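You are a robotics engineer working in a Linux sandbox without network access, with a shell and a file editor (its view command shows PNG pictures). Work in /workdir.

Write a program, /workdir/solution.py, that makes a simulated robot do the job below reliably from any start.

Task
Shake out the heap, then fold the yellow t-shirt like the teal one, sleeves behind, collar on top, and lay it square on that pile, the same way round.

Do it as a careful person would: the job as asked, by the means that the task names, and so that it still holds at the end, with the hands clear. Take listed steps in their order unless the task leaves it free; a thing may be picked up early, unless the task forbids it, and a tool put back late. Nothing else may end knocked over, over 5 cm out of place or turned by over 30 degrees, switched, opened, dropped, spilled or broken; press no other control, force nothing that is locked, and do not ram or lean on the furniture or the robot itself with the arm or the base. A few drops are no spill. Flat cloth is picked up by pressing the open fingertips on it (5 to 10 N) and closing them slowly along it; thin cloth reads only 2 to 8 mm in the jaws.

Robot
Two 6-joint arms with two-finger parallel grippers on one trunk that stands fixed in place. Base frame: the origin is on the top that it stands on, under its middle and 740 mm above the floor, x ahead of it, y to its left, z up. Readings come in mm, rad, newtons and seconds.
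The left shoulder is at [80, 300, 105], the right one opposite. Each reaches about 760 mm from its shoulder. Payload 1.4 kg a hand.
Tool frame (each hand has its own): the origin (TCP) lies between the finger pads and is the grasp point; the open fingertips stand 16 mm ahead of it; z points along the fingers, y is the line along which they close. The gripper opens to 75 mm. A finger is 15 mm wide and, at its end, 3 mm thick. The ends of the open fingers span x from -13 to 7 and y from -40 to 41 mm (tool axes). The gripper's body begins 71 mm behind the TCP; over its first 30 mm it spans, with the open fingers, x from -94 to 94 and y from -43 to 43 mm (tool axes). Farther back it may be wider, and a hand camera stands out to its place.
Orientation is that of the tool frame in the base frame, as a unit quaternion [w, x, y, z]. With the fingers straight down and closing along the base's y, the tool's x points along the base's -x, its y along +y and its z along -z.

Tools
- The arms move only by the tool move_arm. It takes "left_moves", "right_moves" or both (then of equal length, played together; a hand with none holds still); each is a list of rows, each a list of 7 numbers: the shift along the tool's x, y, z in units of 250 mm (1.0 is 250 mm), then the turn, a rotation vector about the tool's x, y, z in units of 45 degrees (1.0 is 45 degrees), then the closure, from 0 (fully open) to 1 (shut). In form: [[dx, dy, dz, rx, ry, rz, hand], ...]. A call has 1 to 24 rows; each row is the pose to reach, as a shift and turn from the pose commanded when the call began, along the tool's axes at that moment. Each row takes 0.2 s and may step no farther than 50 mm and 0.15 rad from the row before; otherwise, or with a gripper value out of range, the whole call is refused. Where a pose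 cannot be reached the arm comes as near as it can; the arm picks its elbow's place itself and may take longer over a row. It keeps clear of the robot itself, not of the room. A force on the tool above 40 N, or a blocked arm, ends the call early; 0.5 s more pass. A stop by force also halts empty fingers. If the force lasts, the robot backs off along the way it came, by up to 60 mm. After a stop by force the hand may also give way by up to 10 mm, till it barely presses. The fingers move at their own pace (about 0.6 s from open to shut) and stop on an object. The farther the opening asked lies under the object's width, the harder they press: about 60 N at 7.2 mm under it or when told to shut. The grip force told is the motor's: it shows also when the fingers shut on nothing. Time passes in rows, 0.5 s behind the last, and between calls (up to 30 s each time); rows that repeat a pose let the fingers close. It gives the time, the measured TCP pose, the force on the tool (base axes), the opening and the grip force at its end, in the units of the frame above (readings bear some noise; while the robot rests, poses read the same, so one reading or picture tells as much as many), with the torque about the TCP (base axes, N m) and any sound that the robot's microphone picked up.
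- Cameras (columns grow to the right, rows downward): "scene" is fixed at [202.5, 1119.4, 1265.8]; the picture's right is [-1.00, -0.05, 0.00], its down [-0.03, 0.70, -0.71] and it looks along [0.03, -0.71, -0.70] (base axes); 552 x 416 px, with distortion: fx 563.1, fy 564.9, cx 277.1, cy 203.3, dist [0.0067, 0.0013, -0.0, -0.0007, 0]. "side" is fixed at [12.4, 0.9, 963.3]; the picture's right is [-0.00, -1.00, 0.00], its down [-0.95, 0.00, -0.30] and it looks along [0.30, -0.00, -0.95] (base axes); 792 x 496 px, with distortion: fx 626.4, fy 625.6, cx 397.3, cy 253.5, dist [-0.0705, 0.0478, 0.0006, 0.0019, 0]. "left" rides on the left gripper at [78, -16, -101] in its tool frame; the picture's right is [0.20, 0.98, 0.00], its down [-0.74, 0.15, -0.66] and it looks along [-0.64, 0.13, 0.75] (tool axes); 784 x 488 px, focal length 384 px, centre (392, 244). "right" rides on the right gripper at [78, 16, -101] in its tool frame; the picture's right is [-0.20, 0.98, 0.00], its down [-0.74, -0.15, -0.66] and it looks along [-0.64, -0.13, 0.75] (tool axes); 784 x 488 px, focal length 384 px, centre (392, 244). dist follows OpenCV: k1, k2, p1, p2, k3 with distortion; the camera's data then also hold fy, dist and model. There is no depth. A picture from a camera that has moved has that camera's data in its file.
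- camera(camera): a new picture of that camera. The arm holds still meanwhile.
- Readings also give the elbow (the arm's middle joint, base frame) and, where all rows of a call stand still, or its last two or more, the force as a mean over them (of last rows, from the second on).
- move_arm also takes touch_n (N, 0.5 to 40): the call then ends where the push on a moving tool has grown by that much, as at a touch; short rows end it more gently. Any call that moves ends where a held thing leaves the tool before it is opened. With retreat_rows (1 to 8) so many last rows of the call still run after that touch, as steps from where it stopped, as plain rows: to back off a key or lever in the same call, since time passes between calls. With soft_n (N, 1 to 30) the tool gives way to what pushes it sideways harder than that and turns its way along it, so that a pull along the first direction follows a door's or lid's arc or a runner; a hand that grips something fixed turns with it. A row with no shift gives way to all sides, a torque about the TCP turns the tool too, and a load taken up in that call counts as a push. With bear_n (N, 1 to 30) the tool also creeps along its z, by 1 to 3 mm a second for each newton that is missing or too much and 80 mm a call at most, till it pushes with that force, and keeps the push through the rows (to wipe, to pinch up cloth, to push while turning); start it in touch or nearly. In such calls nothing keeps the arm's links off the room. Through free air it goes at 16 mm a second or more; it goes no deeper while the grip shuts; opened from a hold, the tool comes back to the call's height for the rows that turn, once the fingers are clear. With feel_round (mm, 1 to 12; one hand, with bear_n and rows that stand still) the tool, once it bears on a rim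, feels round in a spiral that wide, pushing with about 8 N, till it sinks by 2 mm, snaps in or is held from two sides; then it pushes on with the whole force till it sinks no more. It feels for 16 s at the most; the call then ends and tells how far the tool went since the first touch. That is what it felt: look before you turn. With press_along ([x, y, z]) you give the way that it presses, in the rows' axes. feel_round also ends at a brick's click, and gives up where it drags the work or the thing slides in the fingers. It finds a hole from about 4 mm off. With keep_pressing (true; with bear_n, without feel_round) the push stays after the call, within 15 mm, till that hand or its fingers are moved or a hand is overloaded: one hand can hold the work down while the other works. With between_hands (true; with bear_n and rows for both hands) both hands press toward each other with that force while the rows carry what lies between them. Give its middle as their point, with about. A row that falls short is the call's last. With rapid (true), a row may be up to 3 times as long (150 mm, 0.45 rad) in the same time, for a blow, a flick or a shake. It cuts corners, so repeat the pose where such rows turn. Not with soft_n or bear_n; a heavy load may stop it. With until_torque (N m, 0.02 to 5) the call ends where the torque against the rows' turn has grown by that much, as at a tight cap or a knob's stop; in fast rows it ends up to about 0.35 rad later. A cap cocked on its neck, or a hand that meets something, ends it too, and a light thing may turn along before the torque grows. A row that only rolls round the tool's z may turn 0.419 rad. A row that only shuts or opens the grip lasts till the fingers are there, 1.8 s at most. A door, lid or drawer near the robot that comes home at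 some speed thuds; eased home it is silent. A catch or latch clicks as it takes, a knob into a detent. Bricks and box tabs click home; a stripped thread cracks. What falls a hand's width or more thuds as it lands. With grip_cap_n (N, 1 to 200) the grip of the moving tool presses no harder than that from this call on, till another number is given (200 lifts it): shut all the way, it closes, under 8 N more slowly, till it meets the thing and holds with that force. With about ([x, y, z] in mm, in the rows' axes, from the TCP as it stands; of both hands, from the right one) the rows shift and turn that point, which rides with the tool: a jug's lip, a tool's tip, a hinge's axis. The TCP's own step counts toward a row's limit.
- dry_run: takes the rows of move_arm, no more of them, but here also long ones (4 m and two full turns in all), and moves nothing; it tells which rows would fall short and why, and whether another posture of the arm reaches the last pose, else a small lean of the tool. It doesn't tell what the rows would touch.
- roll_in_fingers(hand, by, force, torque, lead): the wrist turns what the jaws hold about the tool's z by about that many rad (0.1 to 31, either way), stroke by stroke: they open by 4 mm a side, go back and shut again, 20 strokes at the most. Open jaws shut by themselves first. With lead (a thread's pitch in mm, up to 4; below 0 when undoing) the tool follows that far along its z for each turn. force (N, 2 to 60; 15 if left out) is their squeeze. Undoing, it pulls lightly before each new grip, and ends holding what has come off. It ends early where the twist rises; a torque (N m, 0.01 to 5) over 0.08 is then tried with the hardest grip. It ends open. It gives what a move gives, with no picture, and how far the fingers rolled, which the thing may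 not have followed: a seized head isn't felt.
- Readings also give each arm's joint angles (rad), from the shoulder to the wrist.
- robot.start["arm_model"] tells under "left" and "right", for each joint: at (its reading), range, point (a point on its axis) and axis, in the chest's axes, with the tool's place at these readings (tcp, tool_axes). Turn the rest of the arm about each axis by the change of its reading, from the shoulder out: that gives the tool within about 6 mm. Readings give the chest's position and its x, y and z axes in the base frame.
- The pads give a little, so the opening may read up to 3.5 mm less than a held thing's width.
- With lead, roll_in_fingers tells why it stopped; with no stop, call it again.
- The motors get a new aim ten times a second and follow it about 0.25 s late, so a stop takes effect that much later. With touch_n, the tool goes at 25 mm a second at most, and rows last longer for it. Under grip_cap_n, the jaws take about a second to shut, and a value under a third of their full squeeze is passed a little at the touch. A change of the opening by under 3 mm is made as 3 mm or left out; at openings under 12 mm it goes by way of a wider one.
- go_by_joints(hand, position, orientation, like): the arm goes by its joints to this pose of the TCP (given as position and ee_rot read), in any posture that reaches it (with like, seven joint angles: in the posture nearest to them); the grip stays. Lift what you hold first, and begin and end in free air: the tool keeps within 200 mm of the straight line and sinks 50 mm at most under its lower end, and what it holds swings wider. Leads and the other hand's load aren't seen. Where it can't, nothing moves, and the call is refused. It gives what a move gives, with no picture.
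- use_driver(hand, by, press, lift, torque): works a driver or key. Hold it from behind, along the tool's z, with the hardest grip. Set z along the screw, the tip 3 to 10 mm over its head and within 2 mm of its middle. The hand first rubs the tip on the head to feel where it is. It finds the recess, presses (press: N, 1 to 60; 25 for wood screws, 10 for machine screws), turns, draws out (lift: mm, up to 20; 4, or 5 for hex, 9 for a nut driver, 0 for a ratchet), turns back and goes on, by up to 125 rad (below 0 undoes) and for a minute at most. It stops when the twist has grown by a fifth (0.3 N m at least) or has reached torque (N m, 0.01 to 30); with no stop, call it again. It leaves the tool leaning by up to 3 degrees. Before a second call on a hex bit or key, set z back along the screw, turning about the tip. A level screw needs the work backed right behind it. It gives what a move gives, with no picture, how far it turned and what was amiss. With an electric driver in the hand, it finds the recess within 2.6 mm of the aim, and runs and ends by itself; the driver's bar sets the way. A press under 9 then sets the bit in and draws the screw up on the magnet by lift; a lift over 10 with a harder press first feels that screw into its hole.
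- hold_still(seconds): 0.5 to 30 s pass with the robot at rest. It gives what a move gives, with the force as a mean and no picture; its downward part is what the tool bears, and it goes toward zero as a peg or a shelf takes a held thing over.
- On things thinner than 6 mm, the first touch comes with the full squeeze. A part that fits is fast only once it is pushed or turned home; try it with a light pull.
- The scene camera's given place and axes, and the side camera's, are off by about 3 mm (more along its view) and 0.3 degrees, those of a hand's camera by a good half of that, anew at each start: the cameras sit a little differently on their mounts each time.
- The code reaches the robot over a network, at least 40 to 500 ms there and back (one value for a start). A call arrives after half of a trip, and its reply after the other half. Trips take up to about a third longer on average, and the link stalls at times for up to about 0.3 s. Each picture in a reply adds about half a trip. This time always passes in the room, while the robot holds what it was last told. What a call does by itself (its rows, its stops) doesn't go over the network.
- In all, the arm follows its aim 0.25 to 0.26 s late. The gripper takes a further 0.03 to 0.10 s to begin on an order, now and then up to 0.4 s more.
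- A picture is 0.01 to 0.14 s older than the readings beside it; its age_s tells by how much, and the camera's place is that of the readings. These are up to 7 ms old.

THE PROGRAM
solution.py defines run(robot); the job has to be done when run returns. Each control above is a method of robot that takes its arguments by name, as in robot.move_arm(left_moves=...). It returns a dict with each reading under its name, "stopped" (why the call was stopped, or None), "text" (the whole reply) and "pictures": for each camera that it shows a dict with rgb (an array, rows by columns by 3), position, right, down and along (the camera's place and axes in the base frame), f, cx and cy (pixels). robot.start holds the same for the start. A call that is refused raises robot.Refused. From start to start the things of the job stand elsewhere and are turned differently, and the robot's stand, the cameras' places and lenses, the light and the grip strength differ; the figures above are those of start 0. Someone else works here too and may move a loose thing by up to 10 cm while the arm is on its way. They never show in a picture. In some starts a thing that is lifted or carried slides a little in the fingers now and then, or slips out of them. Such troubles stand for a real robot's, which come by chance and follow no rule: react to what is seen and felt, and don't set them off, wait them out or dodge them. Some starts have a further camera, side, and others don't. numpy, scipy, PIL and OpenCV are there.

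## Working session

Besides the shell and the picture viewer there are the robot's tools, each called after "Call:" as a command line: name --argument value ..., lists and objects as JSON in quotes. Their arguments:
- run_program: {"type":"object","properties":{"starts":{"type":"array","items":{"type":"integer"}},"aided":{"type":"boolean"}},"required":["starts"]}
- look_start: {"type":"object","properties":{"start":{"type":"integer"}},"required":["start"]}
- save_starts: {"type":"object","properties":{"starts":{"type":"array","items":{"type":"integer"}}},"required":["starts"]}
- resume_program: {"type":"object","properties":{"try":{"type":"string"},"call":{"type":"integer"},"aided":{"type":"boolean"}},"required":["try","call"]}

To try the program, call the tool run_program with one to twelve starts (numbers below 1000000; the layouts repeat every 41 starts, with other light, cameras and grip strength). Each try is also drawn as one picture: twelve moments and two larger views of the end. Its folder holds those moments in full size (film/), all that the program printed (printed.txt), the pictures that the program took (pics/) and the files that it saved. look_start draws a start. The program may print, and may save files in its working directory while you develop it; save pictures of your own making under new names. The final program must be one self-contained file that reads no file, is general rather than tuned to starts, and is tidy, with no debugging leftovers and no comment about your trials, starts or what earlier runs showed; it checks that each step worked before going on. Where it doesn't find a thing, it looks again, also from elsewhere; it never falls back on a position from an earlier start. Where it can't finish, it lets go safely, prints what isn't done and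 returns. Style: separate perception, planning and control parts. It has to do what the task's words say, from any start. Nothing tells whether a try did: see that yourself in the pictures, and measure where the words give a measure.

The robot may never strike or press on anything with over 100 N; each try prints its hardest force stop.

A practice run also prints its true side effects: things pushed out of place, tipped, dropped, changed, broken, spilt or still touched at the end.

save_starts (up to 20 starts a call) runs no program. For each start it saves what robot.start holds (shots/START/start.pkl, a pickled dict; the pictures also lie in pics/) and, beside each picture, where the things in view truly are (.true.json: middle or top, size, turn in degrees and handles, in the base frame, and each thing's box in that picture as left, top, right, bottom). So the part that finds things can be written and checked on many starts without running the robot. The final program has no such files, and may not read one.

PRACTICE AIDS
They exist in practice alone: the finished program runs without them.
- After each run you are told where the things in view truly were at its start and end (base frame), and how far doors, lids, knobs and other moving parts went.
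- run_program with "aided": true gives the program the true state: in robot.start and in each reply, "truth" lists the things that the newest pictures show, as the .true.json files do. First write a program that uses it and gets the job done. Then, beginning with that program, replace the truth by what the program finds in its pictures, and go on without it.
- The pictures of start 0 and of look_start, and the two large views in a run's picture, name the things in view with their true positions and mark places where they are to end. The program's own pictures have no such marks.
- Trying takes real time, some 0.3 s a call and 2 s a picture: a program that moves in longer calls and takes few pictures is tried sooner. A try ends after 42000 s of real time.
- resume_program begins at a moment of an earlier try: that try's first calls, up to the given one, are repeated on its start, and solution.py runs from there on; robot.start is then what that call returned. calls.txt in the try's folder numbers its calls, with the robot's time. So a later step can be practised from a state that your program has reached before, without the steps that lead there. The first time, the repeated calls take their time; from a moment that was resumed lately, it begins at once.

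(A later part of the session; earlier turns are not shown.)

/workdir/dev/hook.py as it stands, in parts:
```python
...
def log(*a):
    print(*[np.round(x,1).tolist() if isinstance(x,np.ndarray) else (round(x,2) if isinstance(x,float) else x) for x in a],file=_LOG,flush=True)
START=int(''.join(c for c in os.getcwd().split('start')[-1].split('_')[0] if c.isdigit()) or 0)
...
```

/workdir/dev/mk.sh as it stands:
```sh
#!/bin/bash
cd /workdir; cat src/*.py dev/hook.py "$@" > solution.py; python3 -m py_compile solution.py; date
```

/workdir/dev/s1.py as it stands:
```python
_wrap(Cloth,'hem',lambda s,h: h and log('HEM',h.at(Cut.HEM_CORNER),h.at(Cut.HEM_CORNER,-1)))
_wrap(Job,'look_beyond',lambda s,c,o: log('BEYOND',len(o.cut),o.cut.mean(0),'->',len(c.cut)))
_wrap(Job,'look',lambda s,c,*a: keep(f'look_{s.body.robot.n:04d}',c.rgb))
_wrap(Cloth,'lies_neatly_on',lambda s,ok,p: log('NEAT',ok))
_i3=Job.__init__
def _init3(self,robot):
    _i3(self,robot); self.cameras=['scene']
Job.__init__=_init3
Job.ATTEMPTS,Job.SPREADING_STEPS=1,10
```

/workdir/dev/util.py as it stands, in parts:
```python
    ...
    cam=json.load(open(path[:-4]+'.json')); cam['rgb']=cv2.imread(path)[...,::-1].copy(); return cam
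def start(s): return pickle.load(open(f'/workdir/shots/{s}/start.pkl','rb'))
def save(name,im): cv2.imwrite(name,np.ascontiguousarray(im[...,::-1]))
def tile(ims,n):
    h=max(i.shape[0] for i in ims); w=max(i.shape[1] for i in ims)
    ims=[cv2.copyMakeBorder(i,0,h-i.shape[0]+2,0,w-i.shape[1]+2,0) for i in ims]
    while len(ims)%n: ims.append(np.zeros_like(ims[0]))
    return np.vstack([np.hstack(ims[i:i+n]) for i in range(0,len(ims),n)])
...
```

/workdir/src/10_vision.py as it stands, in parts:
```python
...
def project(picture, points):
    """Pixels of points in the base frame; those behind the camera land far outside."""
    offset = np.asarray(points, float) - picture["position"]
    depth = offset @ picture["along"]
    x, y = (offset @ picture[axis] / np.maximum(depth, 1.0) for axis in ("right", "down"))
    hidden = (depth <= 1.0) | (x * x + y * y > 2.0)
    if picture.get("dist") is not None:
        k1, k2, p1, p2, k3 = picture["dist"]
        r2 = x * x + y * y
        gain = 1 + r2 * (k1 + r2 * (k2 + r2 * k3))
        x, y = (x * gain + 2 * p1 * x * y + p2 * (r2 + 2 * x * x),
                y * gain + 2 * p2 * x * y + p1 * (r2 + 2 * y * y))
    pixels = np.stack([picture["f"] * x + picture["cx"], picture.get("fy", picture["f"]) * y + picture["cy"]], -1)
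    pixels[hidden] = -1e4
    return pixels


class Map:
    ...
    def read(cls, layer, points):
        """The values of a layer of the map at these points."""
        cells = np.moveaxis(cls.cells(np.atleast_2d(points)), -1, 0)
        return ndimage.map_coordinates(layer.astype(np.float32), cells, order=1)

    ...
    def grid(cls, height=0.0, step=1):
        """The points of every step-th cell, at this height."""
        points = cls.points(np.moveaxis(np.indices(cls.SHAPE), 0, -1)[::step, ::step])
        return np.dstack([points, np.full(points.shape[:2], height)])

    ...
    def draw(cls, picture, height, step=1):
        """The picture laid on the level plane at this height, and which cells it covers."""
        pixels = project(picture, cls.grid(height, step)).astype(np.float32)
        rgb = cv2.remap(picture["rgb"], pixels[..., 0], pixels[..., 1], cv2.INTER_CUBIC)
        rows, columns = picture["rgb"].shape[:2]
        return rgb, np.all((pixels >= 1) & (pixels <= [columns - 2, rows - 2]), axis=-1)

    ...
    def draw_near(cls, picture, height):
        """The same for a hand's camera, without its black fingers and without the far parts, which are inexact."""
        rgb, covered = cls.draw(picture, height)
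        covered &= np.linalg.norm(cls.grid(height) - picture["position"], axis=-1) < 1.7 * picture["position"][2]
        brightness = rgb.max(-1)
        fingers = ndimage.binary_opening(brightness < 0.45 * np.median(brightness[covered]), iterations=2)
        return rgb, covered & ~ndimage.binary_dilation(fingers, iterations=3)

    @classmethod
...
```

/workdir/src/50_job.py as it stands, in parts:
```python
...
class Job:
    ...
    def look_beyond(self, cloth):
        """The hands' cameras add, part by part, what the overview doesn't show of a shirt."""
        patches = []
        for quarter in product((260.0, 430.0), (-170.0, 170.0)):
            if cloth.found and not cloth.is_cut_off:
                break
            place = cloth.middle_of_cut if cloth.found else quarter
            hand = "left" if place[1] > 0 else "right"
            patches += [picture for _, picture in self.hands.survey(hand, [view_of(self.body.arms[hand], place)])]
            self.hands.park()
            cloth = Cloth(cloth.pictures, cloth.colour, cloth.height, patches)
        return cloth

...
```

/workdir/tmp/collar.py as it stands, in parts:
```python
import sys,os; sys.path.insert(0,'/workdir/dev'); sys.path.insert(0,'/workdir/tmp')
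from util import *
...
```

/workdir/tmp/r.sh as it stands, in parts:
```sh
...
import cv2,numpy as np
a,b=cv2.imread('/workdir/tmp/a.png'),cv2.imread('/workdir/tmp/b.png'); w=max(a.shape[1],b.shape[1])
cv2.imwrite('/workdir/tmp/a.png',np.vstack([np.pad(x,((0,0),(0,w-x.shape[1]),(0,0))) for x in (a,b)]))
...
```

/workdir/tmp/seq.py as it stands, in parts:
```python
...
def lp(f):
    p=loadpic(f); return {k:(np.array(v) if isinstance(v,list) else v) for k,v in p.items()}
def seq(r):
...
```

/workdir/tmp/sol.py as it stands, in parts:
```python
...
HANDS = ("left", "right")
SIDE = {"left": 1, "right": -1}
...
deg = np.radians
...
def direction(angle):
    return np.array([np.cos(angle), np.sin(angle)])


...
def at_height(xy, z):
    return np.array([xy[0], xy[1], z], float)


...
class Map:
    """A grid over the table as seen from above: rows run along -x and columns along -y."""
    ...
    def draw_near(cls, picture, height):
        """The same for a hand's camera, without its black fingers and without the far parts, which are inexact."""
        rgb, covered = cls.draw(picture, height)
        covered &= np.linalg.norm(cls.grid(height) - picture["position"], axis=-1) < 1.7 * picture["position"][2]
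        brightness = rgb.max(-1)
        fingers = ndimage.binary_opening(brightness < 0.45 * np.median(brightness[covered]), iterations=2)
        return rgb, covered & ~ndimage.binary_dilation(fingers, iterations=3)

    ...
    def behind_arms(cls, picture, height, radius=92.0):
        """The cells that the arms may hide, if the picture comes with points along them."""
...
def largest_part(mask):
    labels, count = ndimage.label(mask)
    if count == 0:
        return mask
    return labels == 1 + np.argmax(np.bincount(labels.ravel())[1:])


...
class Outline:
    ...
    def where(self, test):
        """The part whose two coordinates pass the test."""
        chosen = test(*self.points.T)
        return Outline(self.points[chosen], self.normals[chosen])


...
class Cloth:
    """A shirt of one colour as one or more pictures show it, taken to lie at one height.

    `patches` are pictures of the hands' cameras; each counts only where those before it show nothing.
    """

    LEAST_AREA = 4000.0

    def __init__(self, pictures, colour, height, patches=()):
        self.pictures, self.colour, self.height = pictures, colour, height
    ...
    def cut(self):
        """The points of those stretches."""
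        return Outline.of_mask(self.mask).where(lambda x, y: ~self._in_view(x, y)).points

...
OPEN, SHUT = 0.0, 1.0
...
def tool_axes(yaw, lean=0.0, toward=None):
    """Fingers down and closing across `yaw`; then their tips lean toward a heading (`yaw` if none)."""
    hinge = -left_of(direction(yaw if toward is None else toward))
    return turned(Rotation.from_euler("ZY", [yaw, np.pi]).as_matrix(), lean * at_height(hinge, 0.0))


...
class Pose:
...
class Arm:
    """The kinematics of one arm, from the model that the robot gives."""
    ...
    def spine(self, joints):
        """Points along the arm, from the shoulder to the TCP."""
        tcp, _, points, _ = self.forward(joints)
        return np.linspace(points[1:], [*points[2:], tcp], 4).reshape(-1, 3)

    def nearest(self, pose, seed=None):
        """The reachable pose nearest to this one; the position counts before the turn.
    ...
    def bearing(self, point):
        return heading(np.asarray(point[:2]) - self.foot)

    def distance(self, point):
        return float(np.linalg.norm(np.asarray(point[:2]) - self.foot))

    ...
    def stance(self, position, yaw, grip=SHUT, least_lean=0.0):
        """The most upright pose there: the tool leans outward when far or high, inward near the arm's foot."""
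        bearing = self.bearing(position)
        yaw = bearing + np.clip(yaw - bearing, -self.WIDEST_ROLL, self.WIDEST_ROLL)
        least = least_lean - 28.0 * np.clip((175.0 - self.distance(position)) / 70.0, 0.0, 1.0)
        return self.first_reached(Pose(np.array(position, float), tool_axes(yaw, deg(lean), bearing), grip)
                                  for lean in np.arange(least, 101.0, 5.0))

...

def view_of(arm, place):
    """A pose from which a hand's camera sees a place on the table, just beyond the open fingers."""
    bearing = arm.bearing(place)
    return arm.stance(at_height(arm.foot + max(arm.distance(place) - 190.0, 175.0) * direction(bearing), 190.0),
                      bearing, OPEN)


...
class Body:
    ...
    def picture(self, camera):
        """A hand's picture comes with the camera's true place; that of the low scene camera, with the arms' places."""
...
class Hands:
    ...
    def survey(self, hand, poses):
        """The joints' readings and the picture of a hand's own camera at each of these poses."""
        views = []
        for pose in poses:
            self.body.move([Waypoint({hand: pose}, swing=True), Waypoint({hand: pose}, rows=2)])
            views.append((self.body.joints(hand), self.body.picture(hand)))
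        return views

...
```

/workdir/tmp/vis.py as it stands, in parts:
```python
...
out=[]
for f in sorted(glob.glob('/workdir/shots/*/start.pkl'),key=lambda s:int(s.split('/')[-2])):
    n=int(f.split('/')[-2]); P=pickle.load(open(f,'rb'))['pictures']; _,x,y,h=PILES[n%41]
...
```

View /workdir/tmp/a.png

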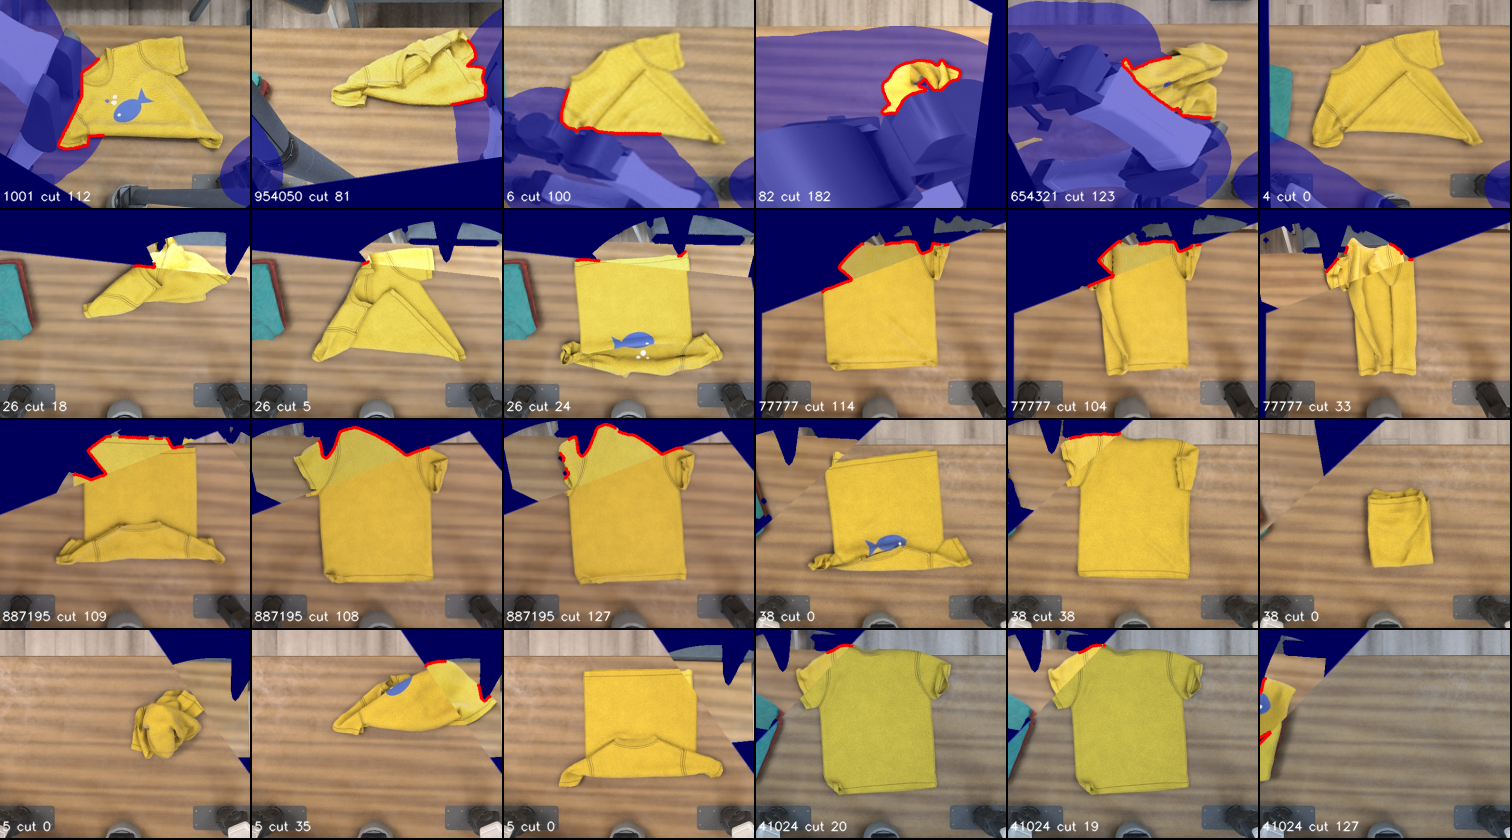

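```bash
cd /workdir && python3 - <<'E'
import sys; sys.path.insert(0,'/workdir/dev')
from util import *
from scipy.spatial.transform import Rotation as R
rows=[];mx={h:[] for h in ('left','right')}
for d in sorted(glob.glob('/workdir/shots/*')):
    s=pickle.load(open(d+'/start.pkl','rb')); p=s['pictures']['left']; q=s['left_ee_rot']; r=R.from_quat([*q[1:],q[0]]).inv()
    rows.append([*r.apply(np.array(p['position'])-s['left_position']),*r.apply(p['along']),p['f'],p['cx'],p['cy'],*p['rgb'].shape[:2]])
    for h in mx: mx[h].append(s['pictures'][h]['rgb'])
np.set_printoptions(suppress=True,linewidth=160); print(np.percentile(rows,[0,50,100],axis=0).round(2))
ims=[]
for h in mx:
    im=np.mean(mx[h],0).astype(np.uint8); row,col=(np.indices(im.shape[:2])-np.array([244,392])[:,None,None])/384
    m=(row>-0.25)&(abs(col)>0.19)&(abs(col)<0.65+1.3*row)
    cv2.drawContours(im,cv2.findContours(m.astype(np.uint8),0,1)[0],-1,(255,0,255),1); ims.append(im)
save('/workdir/tmp/b.png',tile(ims,2))
def sub(f,a,b):
    s=open(f).read(); assert s.count(a)==1,(f,a); open(f,'w').write(s.replace(a,b))
sub('/workdir/src/10_vision.py','''without its black fingers and without the far parts, which are inexact."""
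        rgb, covered = cls.draw(picture, height)
        covered &= np.linalg.norm(cls.grid(height) - picture["position"], axis=-1) < 1.7 * picture["position"][2]
        brightness = rgb.max(-1)
        fingers = ndimage.binary_opening(brightness < 0.45 * np.median(brightness[covered]), iterations=2)
        return rgb, covered & ~ndimage.binary_dilation(fingers, iterations=3)
''','''without its open fingers and without the far parts, which are inexact."""
        rgb, covered = cls.draw(picture, height)
        near = np.linalg.norm(cls.grid(height) - picture["position"], axis=-1) < 1.7 * picture["position"][2]
        x, y = np.moveaxis(project(picture, cls.grid(height)) - (picture["cx"], picture["cy"]), -1, 0) / picture["f"]
        fingers = (y > -0.25) & (np.abs(x) > 0.19) & (np.abs(x) < 0.65 + 1.3 * y)
        return rgb, covered & near & ~fingers
''')
E
cat src/*.py > tmp/sol.py; awk 'length>120' tmp/sol.py; python3 tmp/pt.py
```

```text
[[  76.91  -16.91 -101.49   -0.64    0.13    0.75  383.7   392.    244.    488.    784.  ]
 [  77.59  -16.11 -101.06   -0.64    0.13    0.75  383.7   392.    244.    488.    784.  ]
 [  78.37  -15.21 -100.49   -0.64    0.14    0.76  383.7   392.    244.    488.    784.  ]]
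time 0.09997701644897461
```

View /workdir/tmp/b.png

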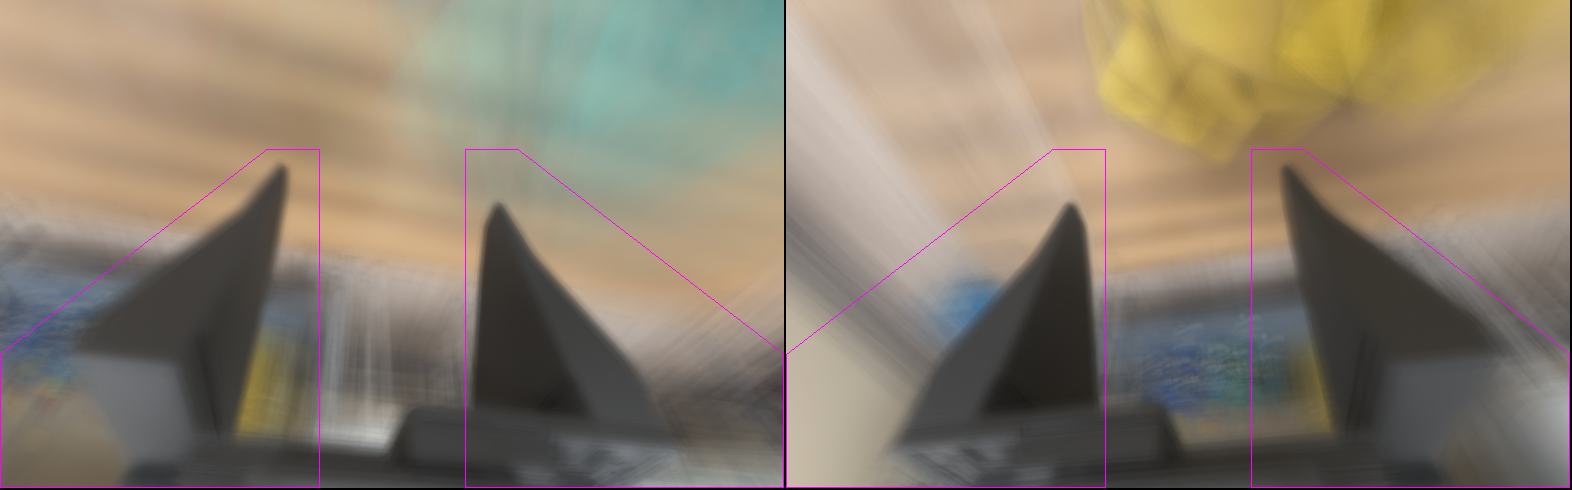

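View /workdir/tmp/a.png

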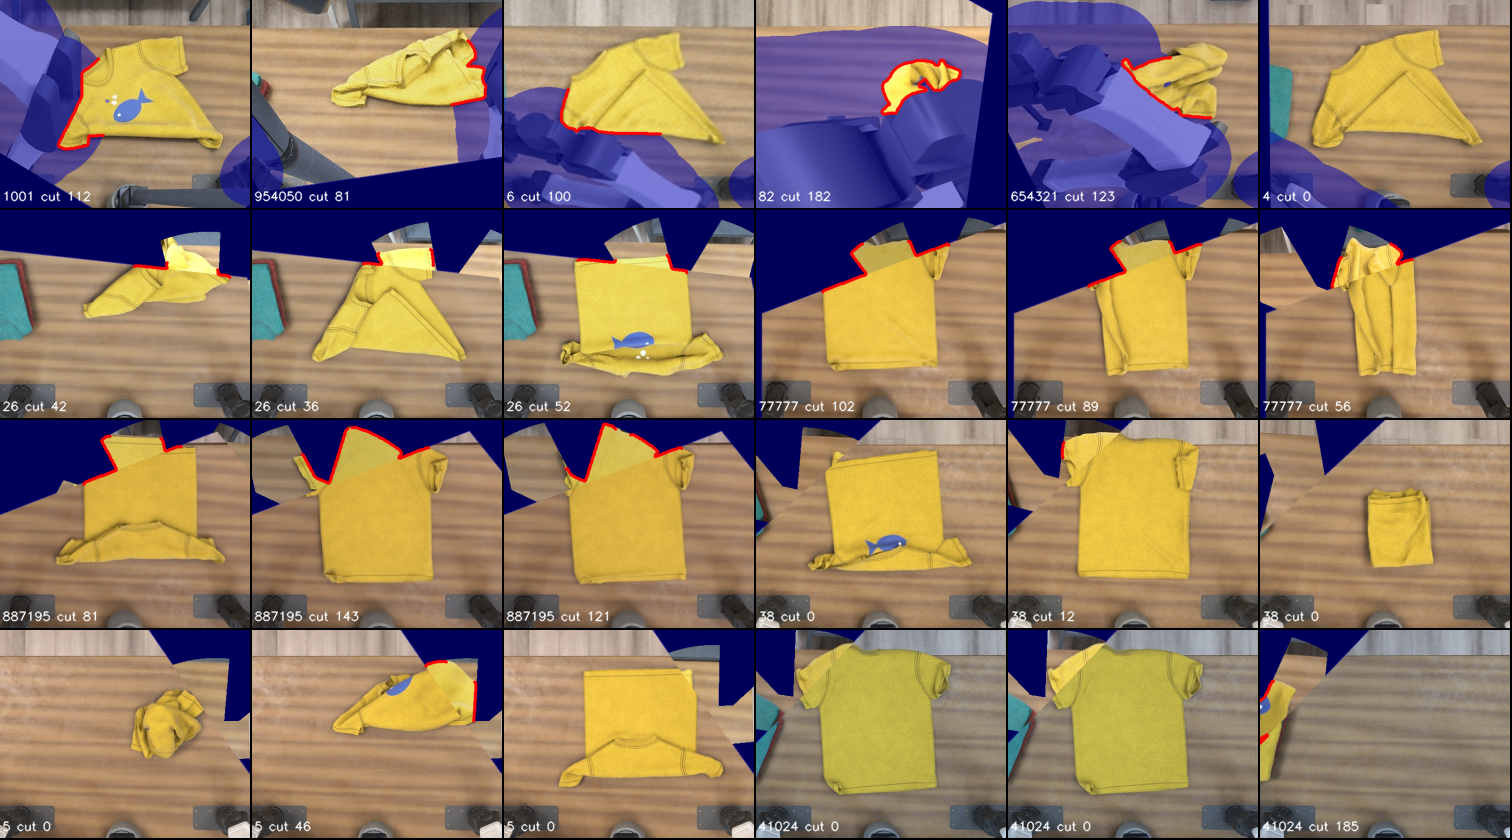

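```bash
cd /workdir && nproc && cat > tmp/cov.py <<'E'
import sys,time; sys.path.insert(0,'/workdir/tmp')
from seq import *
from sol import *
from multiprocessing import Pool
F=seq('075_start82031'); rims=[Cloth([lp(F[k])],is_yellow,4.) for k in (1,2,3,4,6)]
s0=start(0); arms={h:Arm(s0['arm_model'][h],np.array(s0['chest position'])) for h in HANDS}
P=np.vstack([arms[h].spine(arms[h].nearest(Pose(np.array([190.0, sd * 540.0, 230.0]), tool_axes(sd * deg(62), deg(30))))[0]) for h,sd in SIDE.items()])
cams=[]
for n in (26,8,17,887195,77777,954050,1001,6,82,654321):
    p=dict(start(n)['pictures']['scene'],arms=P); cams.append(Map.draw(p,4.)[1]&~Map.behind_arms(p,4.))
for n in (38,5): cams.append(Map.draw(start(n)['pictures']['side'],4.)[1])
def cam(h,pose):
    s=SIDE[h]; R=pose.axes
    return dict(rgb=np.zeros((488,784,3),np.uint8),position=pose.position+R@[78,-16*s,-101],right=R@[.2*s,.98,0],down=R@[-.74,.15*s,-.66],along=R@[-.64,.13*s,.75],f=384.,cx=392.,cy=244.)
def trial(a):
    lean,back,z,pref=a; N=[];left=[]
    for seen0 in cams:
        for c in rims:
            seen=seen0.copy()
            for k in range(7):
                d=copy(c); d.__dict__.pop('cut',None); d.seen=seen; d.mask=largest_part(c.mask&seen)
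                if d.mask.sum()>1700 and not d.is_cut_off or k==6: break
                place=d.middle_of_cut if d.mask.sum()>1700 else np.array([330.,-50])
                h=min(HANDS,key=lambda h:abs(arms[h].distance(place)-pref)); arm=arms[h]; b=arm.bearing(place)
                pose=arm.stance(at_height(arm.foot+max(arm.distance(place)-back,175.)*direction(b),z),b,OPEN,lean)
                seen=seen|Map.draw_near(cam(h,pose),4.)[1]
            N.append(k)
    print(a,round(np.mean(N),2),np.bincount(N,minlength=7),N[-10:],flush=True)
Pool(2).map(trial,[(0,190,190,0),(0,120,190,0),(0,50,190,0),(20,150,230,430),(20,100,230,430),(12,100,230,380),(12,60,230,380),(20,130,290,430),(10,80,270,0),(10,80,270,380)],1)
E
time python3 tmp/cov.py
```

```text
2
(0, 120, 190, 0) 2.58 [ 7 10 12 19  2  4  6] [0, 0, 0, 1, 1, 2, 1, 1, 1, 0]
(0, 190, 190, 0) 2.8 [ 7 12  7 14  8  4  8] [0, 0, 0, 1, 1, 3, 1, 1, 1, 0]
(20, 150, 230, 430) 1.88 [ 7 25 13  6  3  4  2] [0, 0, 0, 1, 1, 1, 1, 1, 1, 0]
(0, 50, 190, 0) 2.63 [ 7  9 18 10  6  1  9] [0, 0, 0, 3, 6, 2, 1, 1, 2, 0]
(20, 100, 230, 430) 2.27 [ 7 18 18  3  5  1  8] [0, 0, 0, 2, 1, 2, 1, 1, 1, 0]
(12, 100, 230, 380) 2.08 [ 7 18 19  7  1  4  4] [0, 0, 0, 2, 1, 2, 1, 1, 1, 0]
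(12, 60, 230, 380) 4.03 [ 7  0 11  6  6  2 28] [0, 0, 0, 6, 6, 4, 2, 2, 3, 0]
(20, 130, 290, 430) 5.3 [ 7  0  0  0  0  0 53] [0, 0, 0, 6, 6, 6, 6, 6, 6, 0]
(10, 80, 270, 0) 5.23 [ 7  0  1  0  0  0 52] [0, 0, 0, 6, 6, 6, 6, 6, 6, 0]
(10, 80, 270, 380) 5.23 [ 7  0  1  0  0  0 52] [0, 0, 0, 6, 6, 6, 6, 6, 6, 0]
real	1m13.667s
user	1m43.621s
sys	0m33.848s
```

```bash
cd /workdir && sed -i '$d' tmp/cov.py && echo 'Pool(2).map(trial,[(20,150,190,450),(20,180,230,450),(20,180,230,490),(20,160,230,490),(25,170,210,480),(25,200,230,490),(15,150,230,470),(15,170,230,470),(15,140,200,470),(20,200,260,490),(20,160,210,480),(10,150,230,450)],1)' >> tmp/cov.py && python3 tmp/cov.py
```

```text
(20, 180, 230, 450) 2.22 [ 7 16 19  7  3  2  6] [0, 0, 0, 1, 1, 1, 1, 1, 1, 0]
(20, 150, 190, 450) 2.52 [ 7 11 17 10  7  0  8] [0, 0, 0, 1, 1, 2, 1, 1, 1, 0]
(20, 180, 230, 490) 2.13 [ 7 16 21  6  3  2  5] [0, 0, 0, 1, 1, 1, 1, 1, 1, 0]
(20, 160, 230, 490) 2.05 [ 7 19 16  8  4  4  2] [0, 0, 0, 1, 1, 1, 1, 1, 1, 0]
(25, 200, 230, 490) 2.15 [ 7 13 24  6  3  4  3] [0, 0, 0, 1, 1, 2, 1, 1, 1, 0]
(25, 170, 210, 480) 2.22 [ 7 14 22  7  1  4  5] [0, 0, 0, 1, 1, 2, 1, 1, 1, 0]
(15, 150, 230, 470) 2.08 [ 7 17 19  8  2  4  3] [0, 0, 0, 1, 1, 1, 1, 1, 1, 0]
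(15, 170, 230, 470) 2.2 [ 7 14 20  8  4  4  3] [0, 0, 0, 1, 1, 1, 1, 1, 1, 0]
(20, 200, 260, 490) 2.05 [ 7 24 14  3  3  4  5] [0, 0, 0, 1, 1, 2, 1, 1, 1, 0]
(15, 140, 200, 470) 2.47 [ 7 13 13 13  6  2  6] [0, 0, 0, 1, 1, 1, 1, 1, 1, 0]
(20, 160, 210, 480) 2.32 [ 7 15 16  9  5  3  5] [0, 0, 0, 1, 1, 1, 1, 1, 1, 0]
(10, 150, 230, 450) 2.08 [ 7 17 19  8  3  2  4] [0, 0, 0, 1, 1, 1, 1, 1, 1, 0]
```

```bash
cd /workdir && python3 - <<'E'
def sub(f,a,b):
    s=open(f).read(); assert s.count(a)==1,(f,a); open(f,'w').write(s.replace(a,b))
sub('src/30_plans.py','''def view_of(arm, place):
    """A pose from which a hand's camera sees a place on the table, just beyond the open fingers."""
    bearing = arm.bearing(place)
    return arm.stance(at_height(arm.foot + max(arm.distance(place) - 190.0, 175.0) * direction(bearing), 190.0),
                      bearing, OPEN)
''','''def view_of(arms, place):
    """The hand whose camera can best see a place on the table, and its pose for that."""
    hand = min(HANDS, key=lambda h: abs(arms[h].distance(place) - 430.0))
    arm, bearing = arms[hand], arms[hand].bearing(place)
    above = at_height(arm.foot + max(arm.distance(place) - 150.0, 175.0) * direction(bearing), 230.0)
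    return hand, arm.stance(above, bearing, OPEN, least_lean=20.0)
''')
sub('src/50_job.py','''        for quarter in product((260.0, 430.0), (-170.0, 170.0)):
            if cloth.found and not cloth.is_cut_off:
                break
            place = cloth.middle_of_cut if cloth.found else quarter
            hand = "left" if place[1] > 0 else "right"
            patches += [picture for _, picture in self.hands.survey(hand, [view_of(self.body.arms[hand], place)])]
''','''        for elsewhere in product((260.0, 430.0), (0.0, -240.0, 240.0)):
            if cloth.found and not cloth.is_cut_off:
                break
            hand, pose = view_of(self.body.arms, cloth.middle_of_cut if cloth.found else elsewhere)
            patches += [picture for _, picture in self.hands.survey(hand, [pose])]
''')
sub('dev/s1.py',"self.cameras=['scene']","self.cameras=self.cameras if START in (38,5,41024) else ['scene']")
sub('dev/s1.py',"log('BEYOND',len(o.cut),o.cut.mean(0),'->',len(c.cut))","c is o or log('BEYOND',len(o.cut) if o.found else 'none','->',len(c.cut) if c.found else 'none')")
sub('dev/s1.py',"c.rgb))","np.where(c.seen[...,None],c.rgb,c.rgb//3)))")
E
cat src/*.py > tmp/sol.py; awk 'length>120' tmp/sol.py; dev/mk.sh dev/v4.py dev/p2.py dev/s1.py; for n in 82 26 5; do STEPS=1 python3 dev/fake.py $n | grep -vE "^#" | cut -c1-150 | grep -vE "^ "; done;  EXEC="Cloth.LEAST_AREA=1e9" STEPS=1 python3 dev/fake.py 26 | grep -vE "^#|^ "
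```

```text
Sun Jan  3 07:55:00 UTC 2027
Not done: the yellow t-shirt is not shaken out (attempt to get argmax of an empty sequence).
BEYOND 193 -> 193
LOOK
fit BODY 0.0 [0.0, 0.0] 0
fit TOP 0.0 [0.0, 0.0] 0
Traceback (most recent call last):
ValueError: attempt to get argmax of an empty sequence


Not done: the yellow t-shirt is not shaken out (the shirt doesn't come to lie flat).
BEYOND 21 -> 12
LOOK
fit BODY 0.22 [230.1, -278.8] -10
fit TOP 0.25 [660.4, -240.1] -160
PLAN drag True {'right': ([273.0, -139.0], 33, 0)}
feel True {'r': -13.8}
pinch True [4]
follow True [4]
Traceback (most recent call last):
solution.GiveUp: the shirt doesn't come to lie flat


Not done: the yellow t-shirt is not shaken out (the shirt doesn't come to lie flat).
BEYOND 17 -> 0
LOOK
fit BODY 0.2 [413.2, -49.7] -102
fit TOP 0.28 [508.3, 187.2] -101
PLAN drag True {'right': ([269.0, -37.0], 28, 0)}
feel True {'r': -16.1}
pinch True [4]
follow True [4]
Traceback (most recent call last):
solution.GiveUp: the shirt doesn't come to lie flat


Not done: the yellow t-shirt is not shaken out (a t-shirt is nowhere in view).
BEYOND none -> none
BEYOND none -> none
Traceback (most recent call last):
solution.GiveUp: a t-shirt is nowhere in view
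```

Call:
run_program --starts '[26,8,887195,77777,954050,1001,6,82,654321,38,5,41024]' --aided true

```text
start 26: the program ran to its end; ended at 696 s after 297 calls; force stops 0; side effects: none; picture: runs/077_start26/film.png
truly, at the start (base frame, mm): yellow t-shirt middle [333.0, -221.0, 32.0], its own corners (two of the hem, then the upper outer ends) [[254.0, -225.0, 1.0], [326.0, -216.0, 1.0], [382.0, -319.0, 1.0], [278.0, -144.0, 1.0]], the middle of its top edge [417.0, -243.0, 5.0], 20% lying open; folded teal t-shirt middle [335.0, 362.0, 31.0], turned 101.0 degrees; folded red t-shirt middle [336.0, 353.0, 10.0], turned 99.0 degrees
truly, at the end (base frame, mm): yellow t-shirt middle [355.0, 366.0, 53.0], its own corners (two of the hem, then the upper outer ends) [[290.0, 284.0, 46.0], [253.0, 418.0, 44.0], [281.0, 372.0, 49.0], [326.0, 325.0, 49.0]], the middle of its top edge [241.0, 320.0, 43.0], 30% lying open; folded teal t-shirt middle [339.0, 358.0, 31.0], turned 107.0 degrees; folded red t-shirt middle [340.0, 349.0, 10.0], turned 105.0 degrees
The yellow t-shirt lies folded on the pile.

start 8: the program ran to its end; ended at 761 s after 307 calls; force stops 0; side effects: none; picture: runs/077_start8/film.png
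truly, at the start (base frame, mm): yellow t-shirt middle [333.0, -221.0, 32.0], its own corners (two of the hem, then the upper outer ends) [[254.0, -225.0, 1.0], [326.0, -216.0, 1.0], [382.0, -319.0, 1.0], [278.0, -144.0, 1.0]], the middle of its top edge [417.0, -243.0, 5.0], 20% lying open; folded teal t-shirt middle [300.0, 417.0, 31.0], turned 68.0 degrees; folded red t-shirt middle [301.0, 409.0, 10.0], turned 66.0 degrees
truly, at the end (base frame, mm): yellow t-shirt middle [337.0, 400.0, 55.0], its own corners (two of the hem, then the upper outer ends) [[225.0, 360.0, 46.0], [283.0, 468.0, 48.0], [309.0, 444.0, 56.0], [308.0, 429.0, 49.0]], the middle of its top edge [215.0, 422.0, 43.0], 30% lying open; folded teal t-shirt middle [316.0, 401.0, 31.0], turned 74.0 degrees; folded red t-shirt middle [315.0, 396.0, 10.0], turned 73.0 degrees
The yellow t-shirt lies folded on the pile.

start 887195: the program ran to its end; ended at 239 s after 98 calls; force stops 0; side effects: none; picture: runs/077_start887195/film.png
truly, at the start (base frame, mm): yellow t-shirt middle [333.0, -121.0, 32.0], its own corners (two of the hem, then the upper outer ends) [[254.0, -125.0, 1.0], [326.0, -116.0, 1.0], [382.0, -219.0, 1.0], [278.0, -44.0, 1.0]], the middle of its top edge [417.0, -143.0, 5.0], 20% lying open; folded red t-shirt middle [204.0, 522.0, 10.0], turned 101.0 degrees; folded teal t-shirt middle [203.0, 531.0, 31.0], turned 104.0 degrees
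truly, at the end (base frame, mm): yellow t-shirt middle [367.0, -6.0, 3.0], its own corners (two of the hem, then the upper outer ends) [[142.0, -153.0, 11.0], [151.0, 135.0, 9.0], [479.0, 231.0, 10.0], [484.0, -185.0, 23.0]], the middle of its top edge [549.0, -8.0, -26.0], 96% lying open; folded teal t-shirt middle [203.0, 531.0, 31.0], turned 104.0 degrees; folded red t-shirt middle [204.0, 522.0, 10.0], turned 101.0 degrees; linen press plug middle [-172.0, 600.0, 220.0], turned -90.0 degrees; iron cord middle [-226.0, 650.0, 176.0]; linen press cord middle [-246.0, 508.0, 134.0]
Not done: the yellow t-shirt is not folded (the attempts are used up).

start 77777: the program ran to its end; ended at 750 s after 366 calls; force stops 1, the hardest at 41 N; side effects: child pile was pushed out of place; picture: runs/077_start77777/film.png
truly, at the start (base frame, mm): yellow t-shirt middle [327.0, -139.0, 32.0], its own corners (two of the hem, then the upper outer ends) [[406.0, -135.0, 1.0], [334.0, -144.0, 1.0], [278.0, -41.0, 1.0], [382.0, -216.0, 1.0]], the middle of its top edge [243.0, -117.0, 5.0], 21% lying open; folded teal t-shirt middle [245.0, 495.0, 31.0], turned 94.0 degrees; folded red t-shirt middle [244.0, 490.0, 10.0], turned 91.0 degrees
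truly, at the end (base frame, mm): yellow t-shirt middle [302.0, 545.0, 54.0], its own corners (two of the hem, then the upper outer ends) [[213.0, 580.0, 45.0], [304.0, 636.0, 51.0], [258.0, 575.0, 57.0], [243.0, 571.0, 55.0]], the middle of its top edge [219.0, 638.0, 43.0], 29% lying open; folded teal t-shirt middle [285.0, 565.0, 31.0], turned 43.0 degrees; folded red t-shirt middle [280.0, 555.0, 10.0], turned 43.0 degrees
Not done: the yellow t-shirt doesn't lie neatly on the pile (the attempts are used up).

start 954050: the program ran to its end; ended at 932 s after 417 calls; force stops 0; side effects: none; picture: runs/077_start954050/film.png
truly, at the start (base frame, mm): yellow t-shirt middle [327.0, -239.0, 32.0], its own corners (two of the hem, then the upper outer ends) [[406.0, -235.0, 1.0], [334.0, -244.0, 1.0], [278.0, -141.0, 1.0], [382.0, -316.0, 1.0]], the middle of its top edge [243.0, -217.0, 5.0], 21% lying open; folded teal t-shirt middle [287.0, 423.0, 31.0], turned 71.0 degrees; folded red t-shirt middle [289.0, 417.0, 10.0], turned 69.0 degrees
truly, at the end (base frame, mm): yellow t-shirt middle [281.0, 412.0, 52.0], its own corners (two of the hem, then the upper outer ends) [[176.0, 334.0, 16.0], [237.0, 496.0, 44.0], [237.0, 442.0, 54.0], [210.0, 426.0, 54.0]], the middle of its top edge [164.0, 460.0, 29.0], 32% lying open; folded teal t-shirt middle [282.0, 413.0, 31.0], turned 69.0 degrees; folded red t-shirt middle [282.0, 404.0, 10.0], turned 66.0 degrees
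Not done: the yellow t-shirt doesn't lie neatly on the pile (the attempts are used up).

start 1001: the program ran to its end; ended at 941 s after 460 calls; force stops 2, the hardest at 40 N; side effects: none; picture: runs/077_start1001/film.png
truly, at the start (base frame, mm): yellow t-shirt middle [333.0, -121.0, 32.0], its own corners (two of the hem, then the upper outer ends) [[254.0, -125.0, 1.0], [326.0, -116.0, 1.0], [382.0, -219.0, 1.0], [278.0, -44.0, 1.0]], the middle of its top edge [417.0, -143.0, 5.0], 20% lying open; folded red t-shirt middle [214.0, 533.0, 10.0], turned 67.0 degrees; folded teal t-shirt middle [213.0, 540.0, 31.0], turned 70.0 degrees
truly, at the end (base frame, mm): yellow t-shirt middle [234.0, 557.0, 55.0], its own corners (two of the hem, then the upper outer ends) [[138.0, 530.0, 44.0], [172.0, 643.0, 46.0], [190.0, 559.0, 70.0], [181.0, 579.0, 53.0]], the middle of its top edge [116.0, 594.0, 43.0], 29% lying open; folded teal t-shirt middle [221.0, 550.0, 31.0], turned 78.0 degrees; folded red t-shirt middle [216.0, 550.0, 10.0], turned 76.0 degrees; linen press cord middle [-246.0, 508.0, 134.0]
Not done: the yellow t-shirt doesn't lie neatly on the pile (the attempts are used up).

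start 6: the program ran to its end; ended at 764 s after 360 calls; force stops 0; side effects: none; picture: runs/077_start6/film.png
truly, at the start (base frame, mm): yellow t-shirt middle [327.0, -239.0, 32.0], its own corners (two of the hem, then the upper outer ends) [[406.0, -235.0, 1.0], [334.0, -244.0, 1.0], [278.0, -141.0, 1.0], [382.0, -316.0, 1.0]], the middle of its top edge [243.0, -217.0, 5.0], 21% lying open; folded teal t-shirt middle [324.0, 461.0, 31.0], turned 88.0 degrees; folded red t-shirt middle [326.0, 460.0, 10.0], turned 86.0 degrees
truly, at the end (base frame, mm): yellow t-shirt middle [340.0, 454.0, 53.0], its own corners (two of the hem, then the upper outer ends) [[235.0, 400.0, 46.0], [232.0, 492.0, 47.0], [309.0, 434.0, 59.0], [321.0, 458.0, 61.0]], the middle of its top edge [231.0, 427.0, 43.0], 26% lying open; folded teal t-shirt middle [332.0, 460.0, 31.0], turned 96.0 degrees; folded red t-shirt middle [330.0, 454.0, 10.0], turned 93.0 degrees; linen press plug middle [-172.0, 500.0, 220.0], turned -90.0 degrees; iron plug middle [-172.0, 500.0, 340.0], turned -90.0 degrees
The yellow t-shirt lies folded on the pile.

start 82: the program ran to its end; ended at 408 s after 198 calls; force stops 0; side effects: none; picture: runs/077_start82/film.png
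truly, at the start (base frame, mm): yellow t-shirt middle [327.0, -139.0, 32.0], its own corners (two of the hem, then the upper outer ends) [[406.0, -135.0, 1.0], [334.0, -144.0, 1.0], [278.0, -41.0, 1.0], [382.0, -216.0, 1.0]], the middle of its top edge [243.0, -117.0, 5.0], 21% lying open; folded teal t-shirt middle [245.0, 495.0, 31.0], turned 94.0 degrees; folded red t-shirt middle [244.0, 490.0, 10.0], turned 91.0 degrees
truly, at the end (base frame, mm): yellow t-shirt middle [361.0, -15.0, 6.0], its own corners (two of the hem, then the upper outer ends) [[144.0, -153.0, 12.0], [148.0, 90.0, 24.0], [463.0, 12.0, 17.0], [486.0, -168.0, 17.0]], the middle of its top edge [549.0, 19.0, -16.0], 77% lying open; folded teal t-shirt middle [245.0, 495.0, 31.0], turned 94.0 degrees; folded red t-shirt middle [244.0, 490.0, 10.0], turned 91.0 degrees; linen press plug middle [-172.0, 600.0, 220.0], turned -90.0 degrees; iron cord middle [-226.0, 650.0, 176.0]; linen press cord middle [-246.0, 508.0, 134.0]
Not done: the yellow t-shirt is not folded (the attempts are used up).

start 654321: the program ran to its end; ended at 554 s after 265 calls; force stops 0; side effects: none; picture: runs/077_start654321/film.png
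truly, at the start (base frame, mm): yellow t-shirt middle [327.0, -139.0, 32.0], its own corners (two of the hem, then the upper outer ends) [[406.0, -135.0, 1.0], [334.0, -144.0, 1.0], [278.0, -41.0, 1.0], [382.0, -216.0, 1.0]], the middle of its top edge [243.0, -117.0, 5.0], 21% lying open; folded teal t-shirt middle [244.0, 514.0, 31.0], turned 95.0 degrees; folded red t-shirt middle [243.0, 508.0, 10.0], turned 92.0 degrees
truly, at the end (base frame, mm): yellow t-shirt middle [302.0, -18.0, 7.0], its own corners (two of the hem, then the upper outer ends) [[195.0, -277.0, 11.0], [382.0, -57.0, 16.0], [198.0, 212.0, 14.0], [507.0, -121.0, 8.0]], the middle of its top edge [387.0, 112.0, 2.0], 63% lying open; folded teal t-shirt middle [244.0, 514.0, 31.0], turned 95.0 degrees; folded red t-shirt middle [243.0, 508.0, 10.0], turned 92.0 degrees
Not done: the yellow t-shirt is not shaken out (the shirt doesn't come to lie flat).

start 38: the program ran to its end; ended at 712 s after 303 calls; force stops 0; side effects: none; picture: runs/077_start38/film.png
truly, at the start (base frame, mm): yellow t-shirt middle [333.0, -221.0, 32.0], its own corners (two of the hem, then the upper outer ends) [[254.0, -225.0, 1.0], [326.0, -216.0, 1.0], [382.0, -319.0, 1.0], [278.0, -144.0, 1.0]], the middle of its top edge [417.0, -243.0, 5.0], 20% lying open; folded teal t-shirt middle [344.0, 441.0, 31.0], turned 109.0 degrees; folded red t-shirt middle [346.0, 435.0, 10.0], turned 106.0 degrees
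truly, at the end (base frame, mm): yellow t-shirt middle [374.0, 457.0, 55.0], its own corners (two of the hem, then the upper outer ends) [[318.0, 361.0, 46.0], [288.0, 468.0, 44.0], [372.0, 460.0, 60.0], [365.0, 445.0, 47.0]], the middle of its top edge [254.0, 417.0, 43.0], 29% lying open; folded teal t-shirt middle [354.0, 443.0, 31.0], turned 114.0 degrees; folded red t-shirt middle [353.0, 447.0, 10.0], turned 114.0 degrees; linen press plug middle [-172.0, 500.0, 220.0], turned -90.0 degrees; iron cord middle [-226.0, 550.0, 176.0]
The yellow t-shirt lies folded on the pile.

start 5: the program ran to its end; ended at 597 s after 289 calls; force stops 0; side effects: none; picture: runs/077_start5/film.png
truly, at the start (base frame, mm): yellow t-shirt middle [333.0, -121.0, 32.0], its own corners (two of the hem, then the upper outer ends) [[254.0, -125.0, 1.0], [326.0, -116.0, 1.0], [382.0, -219.0, 1.0], [278.0, -44.0, 1.0]], the middle of its top edge [417.0, -143.0, 5.0], 20% lying open; folded red t-shirt middle [217.0, 500.0, 10.0], turned 90.0 degrees; folded teal t-shirt middle [216.0, 504.0, 31.0], turned 93.0 degrees
truly, at the end (base frame, mm): yellow t-shirt middle [250.0, 501.0, 54.0], its own corners (two of the hem, then the upper outer ends) [[175.0, 404.0, 46.0], [155.0, 536.0, 49.0], [215.0, 510.0, 48.0], [218.0, 473.0, 48.0]], the middle of its top edge [129.0, 488.0, 43.0], 29% lying open; folded teal t-shirt middle [232.0, 494.0, 31.0], turned 102.0 degrees; folded red t-shirt middle [227.0, 491.0, 10.0], turned 100.0 degrees
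The yellow t-shirt lies folded on the pile.

start 41024: the program ran to its end; ended at 654 s after 275 calls; force stops 0; side effects: none; picture: runs/077_start41024/film.png
truly, at the start (base frame, mm): yellow t-shirt middle [333.0, -221.0, 32.0], its own corners (two of the hem, then the upper outer ends) [[254.0, -225.0, 1.0], [326.0, -216.0, 1.0], [382.0, -319.0, 1.0], [278.0, -144.0, 1.0]], the middle of its top edge [417.0, -243.0, 5.0], 20% lying open; folded teal t-shirt middle [284.0, 406.0, 31.0], turned 65.0 degrees; folded red t-shirt middle [286.0, 397.0, 10.0], turned 62.0 degrees
truly, at the end (base frame, mm): yellow t-shirt middle [305.0, 385.0, 54.0], its own corners (two of the hem, then the upper outer ends) [[192.0, 345.0, 43.0], [242.0, 473.0, 46.0], [251.0, 430.0, 48.0], [255.0, 409.0, 54.0]], the middle of its top edge [192.0, 420.0, 43.0], 29% lying open; folded teal t-shirt middle [291.0, 387.0, 31.0], turned 71.0 degrees; folded red t-shirt middle [292.0, 379.0, 10.0], turned 68.0 degrees
The yellow t-shirt lies folded on the pile.
```

```bash
cd /workdir && cat old/src_075/*.py > solution.py && for d in runs/077_*; do echo -n "$(basename $d): "; grep -E "^(PLAN|NEAT|BEYOND|BACK|MOVED|pinch False|follow False)" $d/log.txt | awk '{ if ($1=="PLAN") printf "%s ", $2; else if ($1=="BEYOND") printf "B(%s>%s) ", $2,$NF; else printf "[%s %s] ", $1,$2 }'; echo; done
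```

```text
077_start1001: drag B(56>0) ends B(119>6) drag B(57>0) ends B(88>0) ends B(118>12) hem B(105>7) B(103>6) corner sleeve B(74>12) corner sleeve B(74>11) half B(40>0) fetch B(29>0) B(22>0) lay press pat [NEAT False] [BACK False] 
077_start26: B(27>0) drag [pinch False] B(26>0) drag B(67>9) ends B(43>0) ends B(79>10) hem B(117>1) B(117>0) corner sleeve B(81>12) corner sleeve B(47>9) half B(48>0) fetch B(44>3) lay press pat [NEAT True] [BACK True] 
077_start38: drag ends ends B(22>0) hem B(55>0) B(55>0) corner sleeve B(19>0) corner sleeve B(17>0) half B(17>0) fetch B(53>3) lay press pat [NEAT True] [BACK True] 
077_start41024: drag ends ends hem B(45>0) B(45>0) corner sleeve corner sleeve half fetch B(45>0) lay press pat [NEAT True] [BACK True] 
077_start5: B(15>0) drag B(40>0) ends ends B(16>0) hem B(46>0) B(46>0) corner sleeve B(46>0) corner sleeve half fetch lay press pat [NEAT True] [BACK True] 
077_start6: drag B(29>0) ends B(102>0) ends B(114>0) hem B(113>3) hem B(118>8) B(118>8) corner sleeve B(96>1) corner sleeve B(93>0) half fetch B(65>0) B(66>0) B(61>0) lay press pat [NEAT True] [BACK True] 
077_start654321: B(78>3) drag B(97>0) ends B(137>4) ends [MOVED ] B(138>5) ends [MOVED ] B(143>4) drag [MOVED ] B(137>4) ends [MOVED ] B(138>6) ends [MOVED ] B(135>6) ends [MOVED ] B(137>5) drag [MOVED ] B(132>6) ends [MOVED ] 
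077_start77777: drag [follow False] B(28>0) ends B(84>0) hem B(95>0) B(95>0) corner sleeve B(77>4) corner sleeve B(52>0) half B(51>0) fetch B(49>0) lay press pat [NEAT False] [BACK False] 
077_start8: B(34>4) drag [pinch False] B(34>4) drag B(61>0) ends B(34>0) ends B(83>1) hem B(101>0) B(102>11) corner sleeve B(74>9) corner sleeve B(46>9) half B(47>0) fetch B(39>0) lay press pat [NEAT True] [BACK True] 
077_start82: B(189>0) drag B(244>5) ends B(288>6) hem B(235>10) B(236>10) corner sleeve [follow False] B(218>4) 
077_start887195: drag B(29>0) ends B(68>0) ends B(58>4) hem B(88>0) B(89>0) 
077_start954050: B(80>5) drag B(74>0) ends B(29>0) ends B(26>0) hem hem hem ends B(39>0) ends hem corner sleeve corner sleeve half fetch lay press pat [NEAT False] [BACK True] 
```

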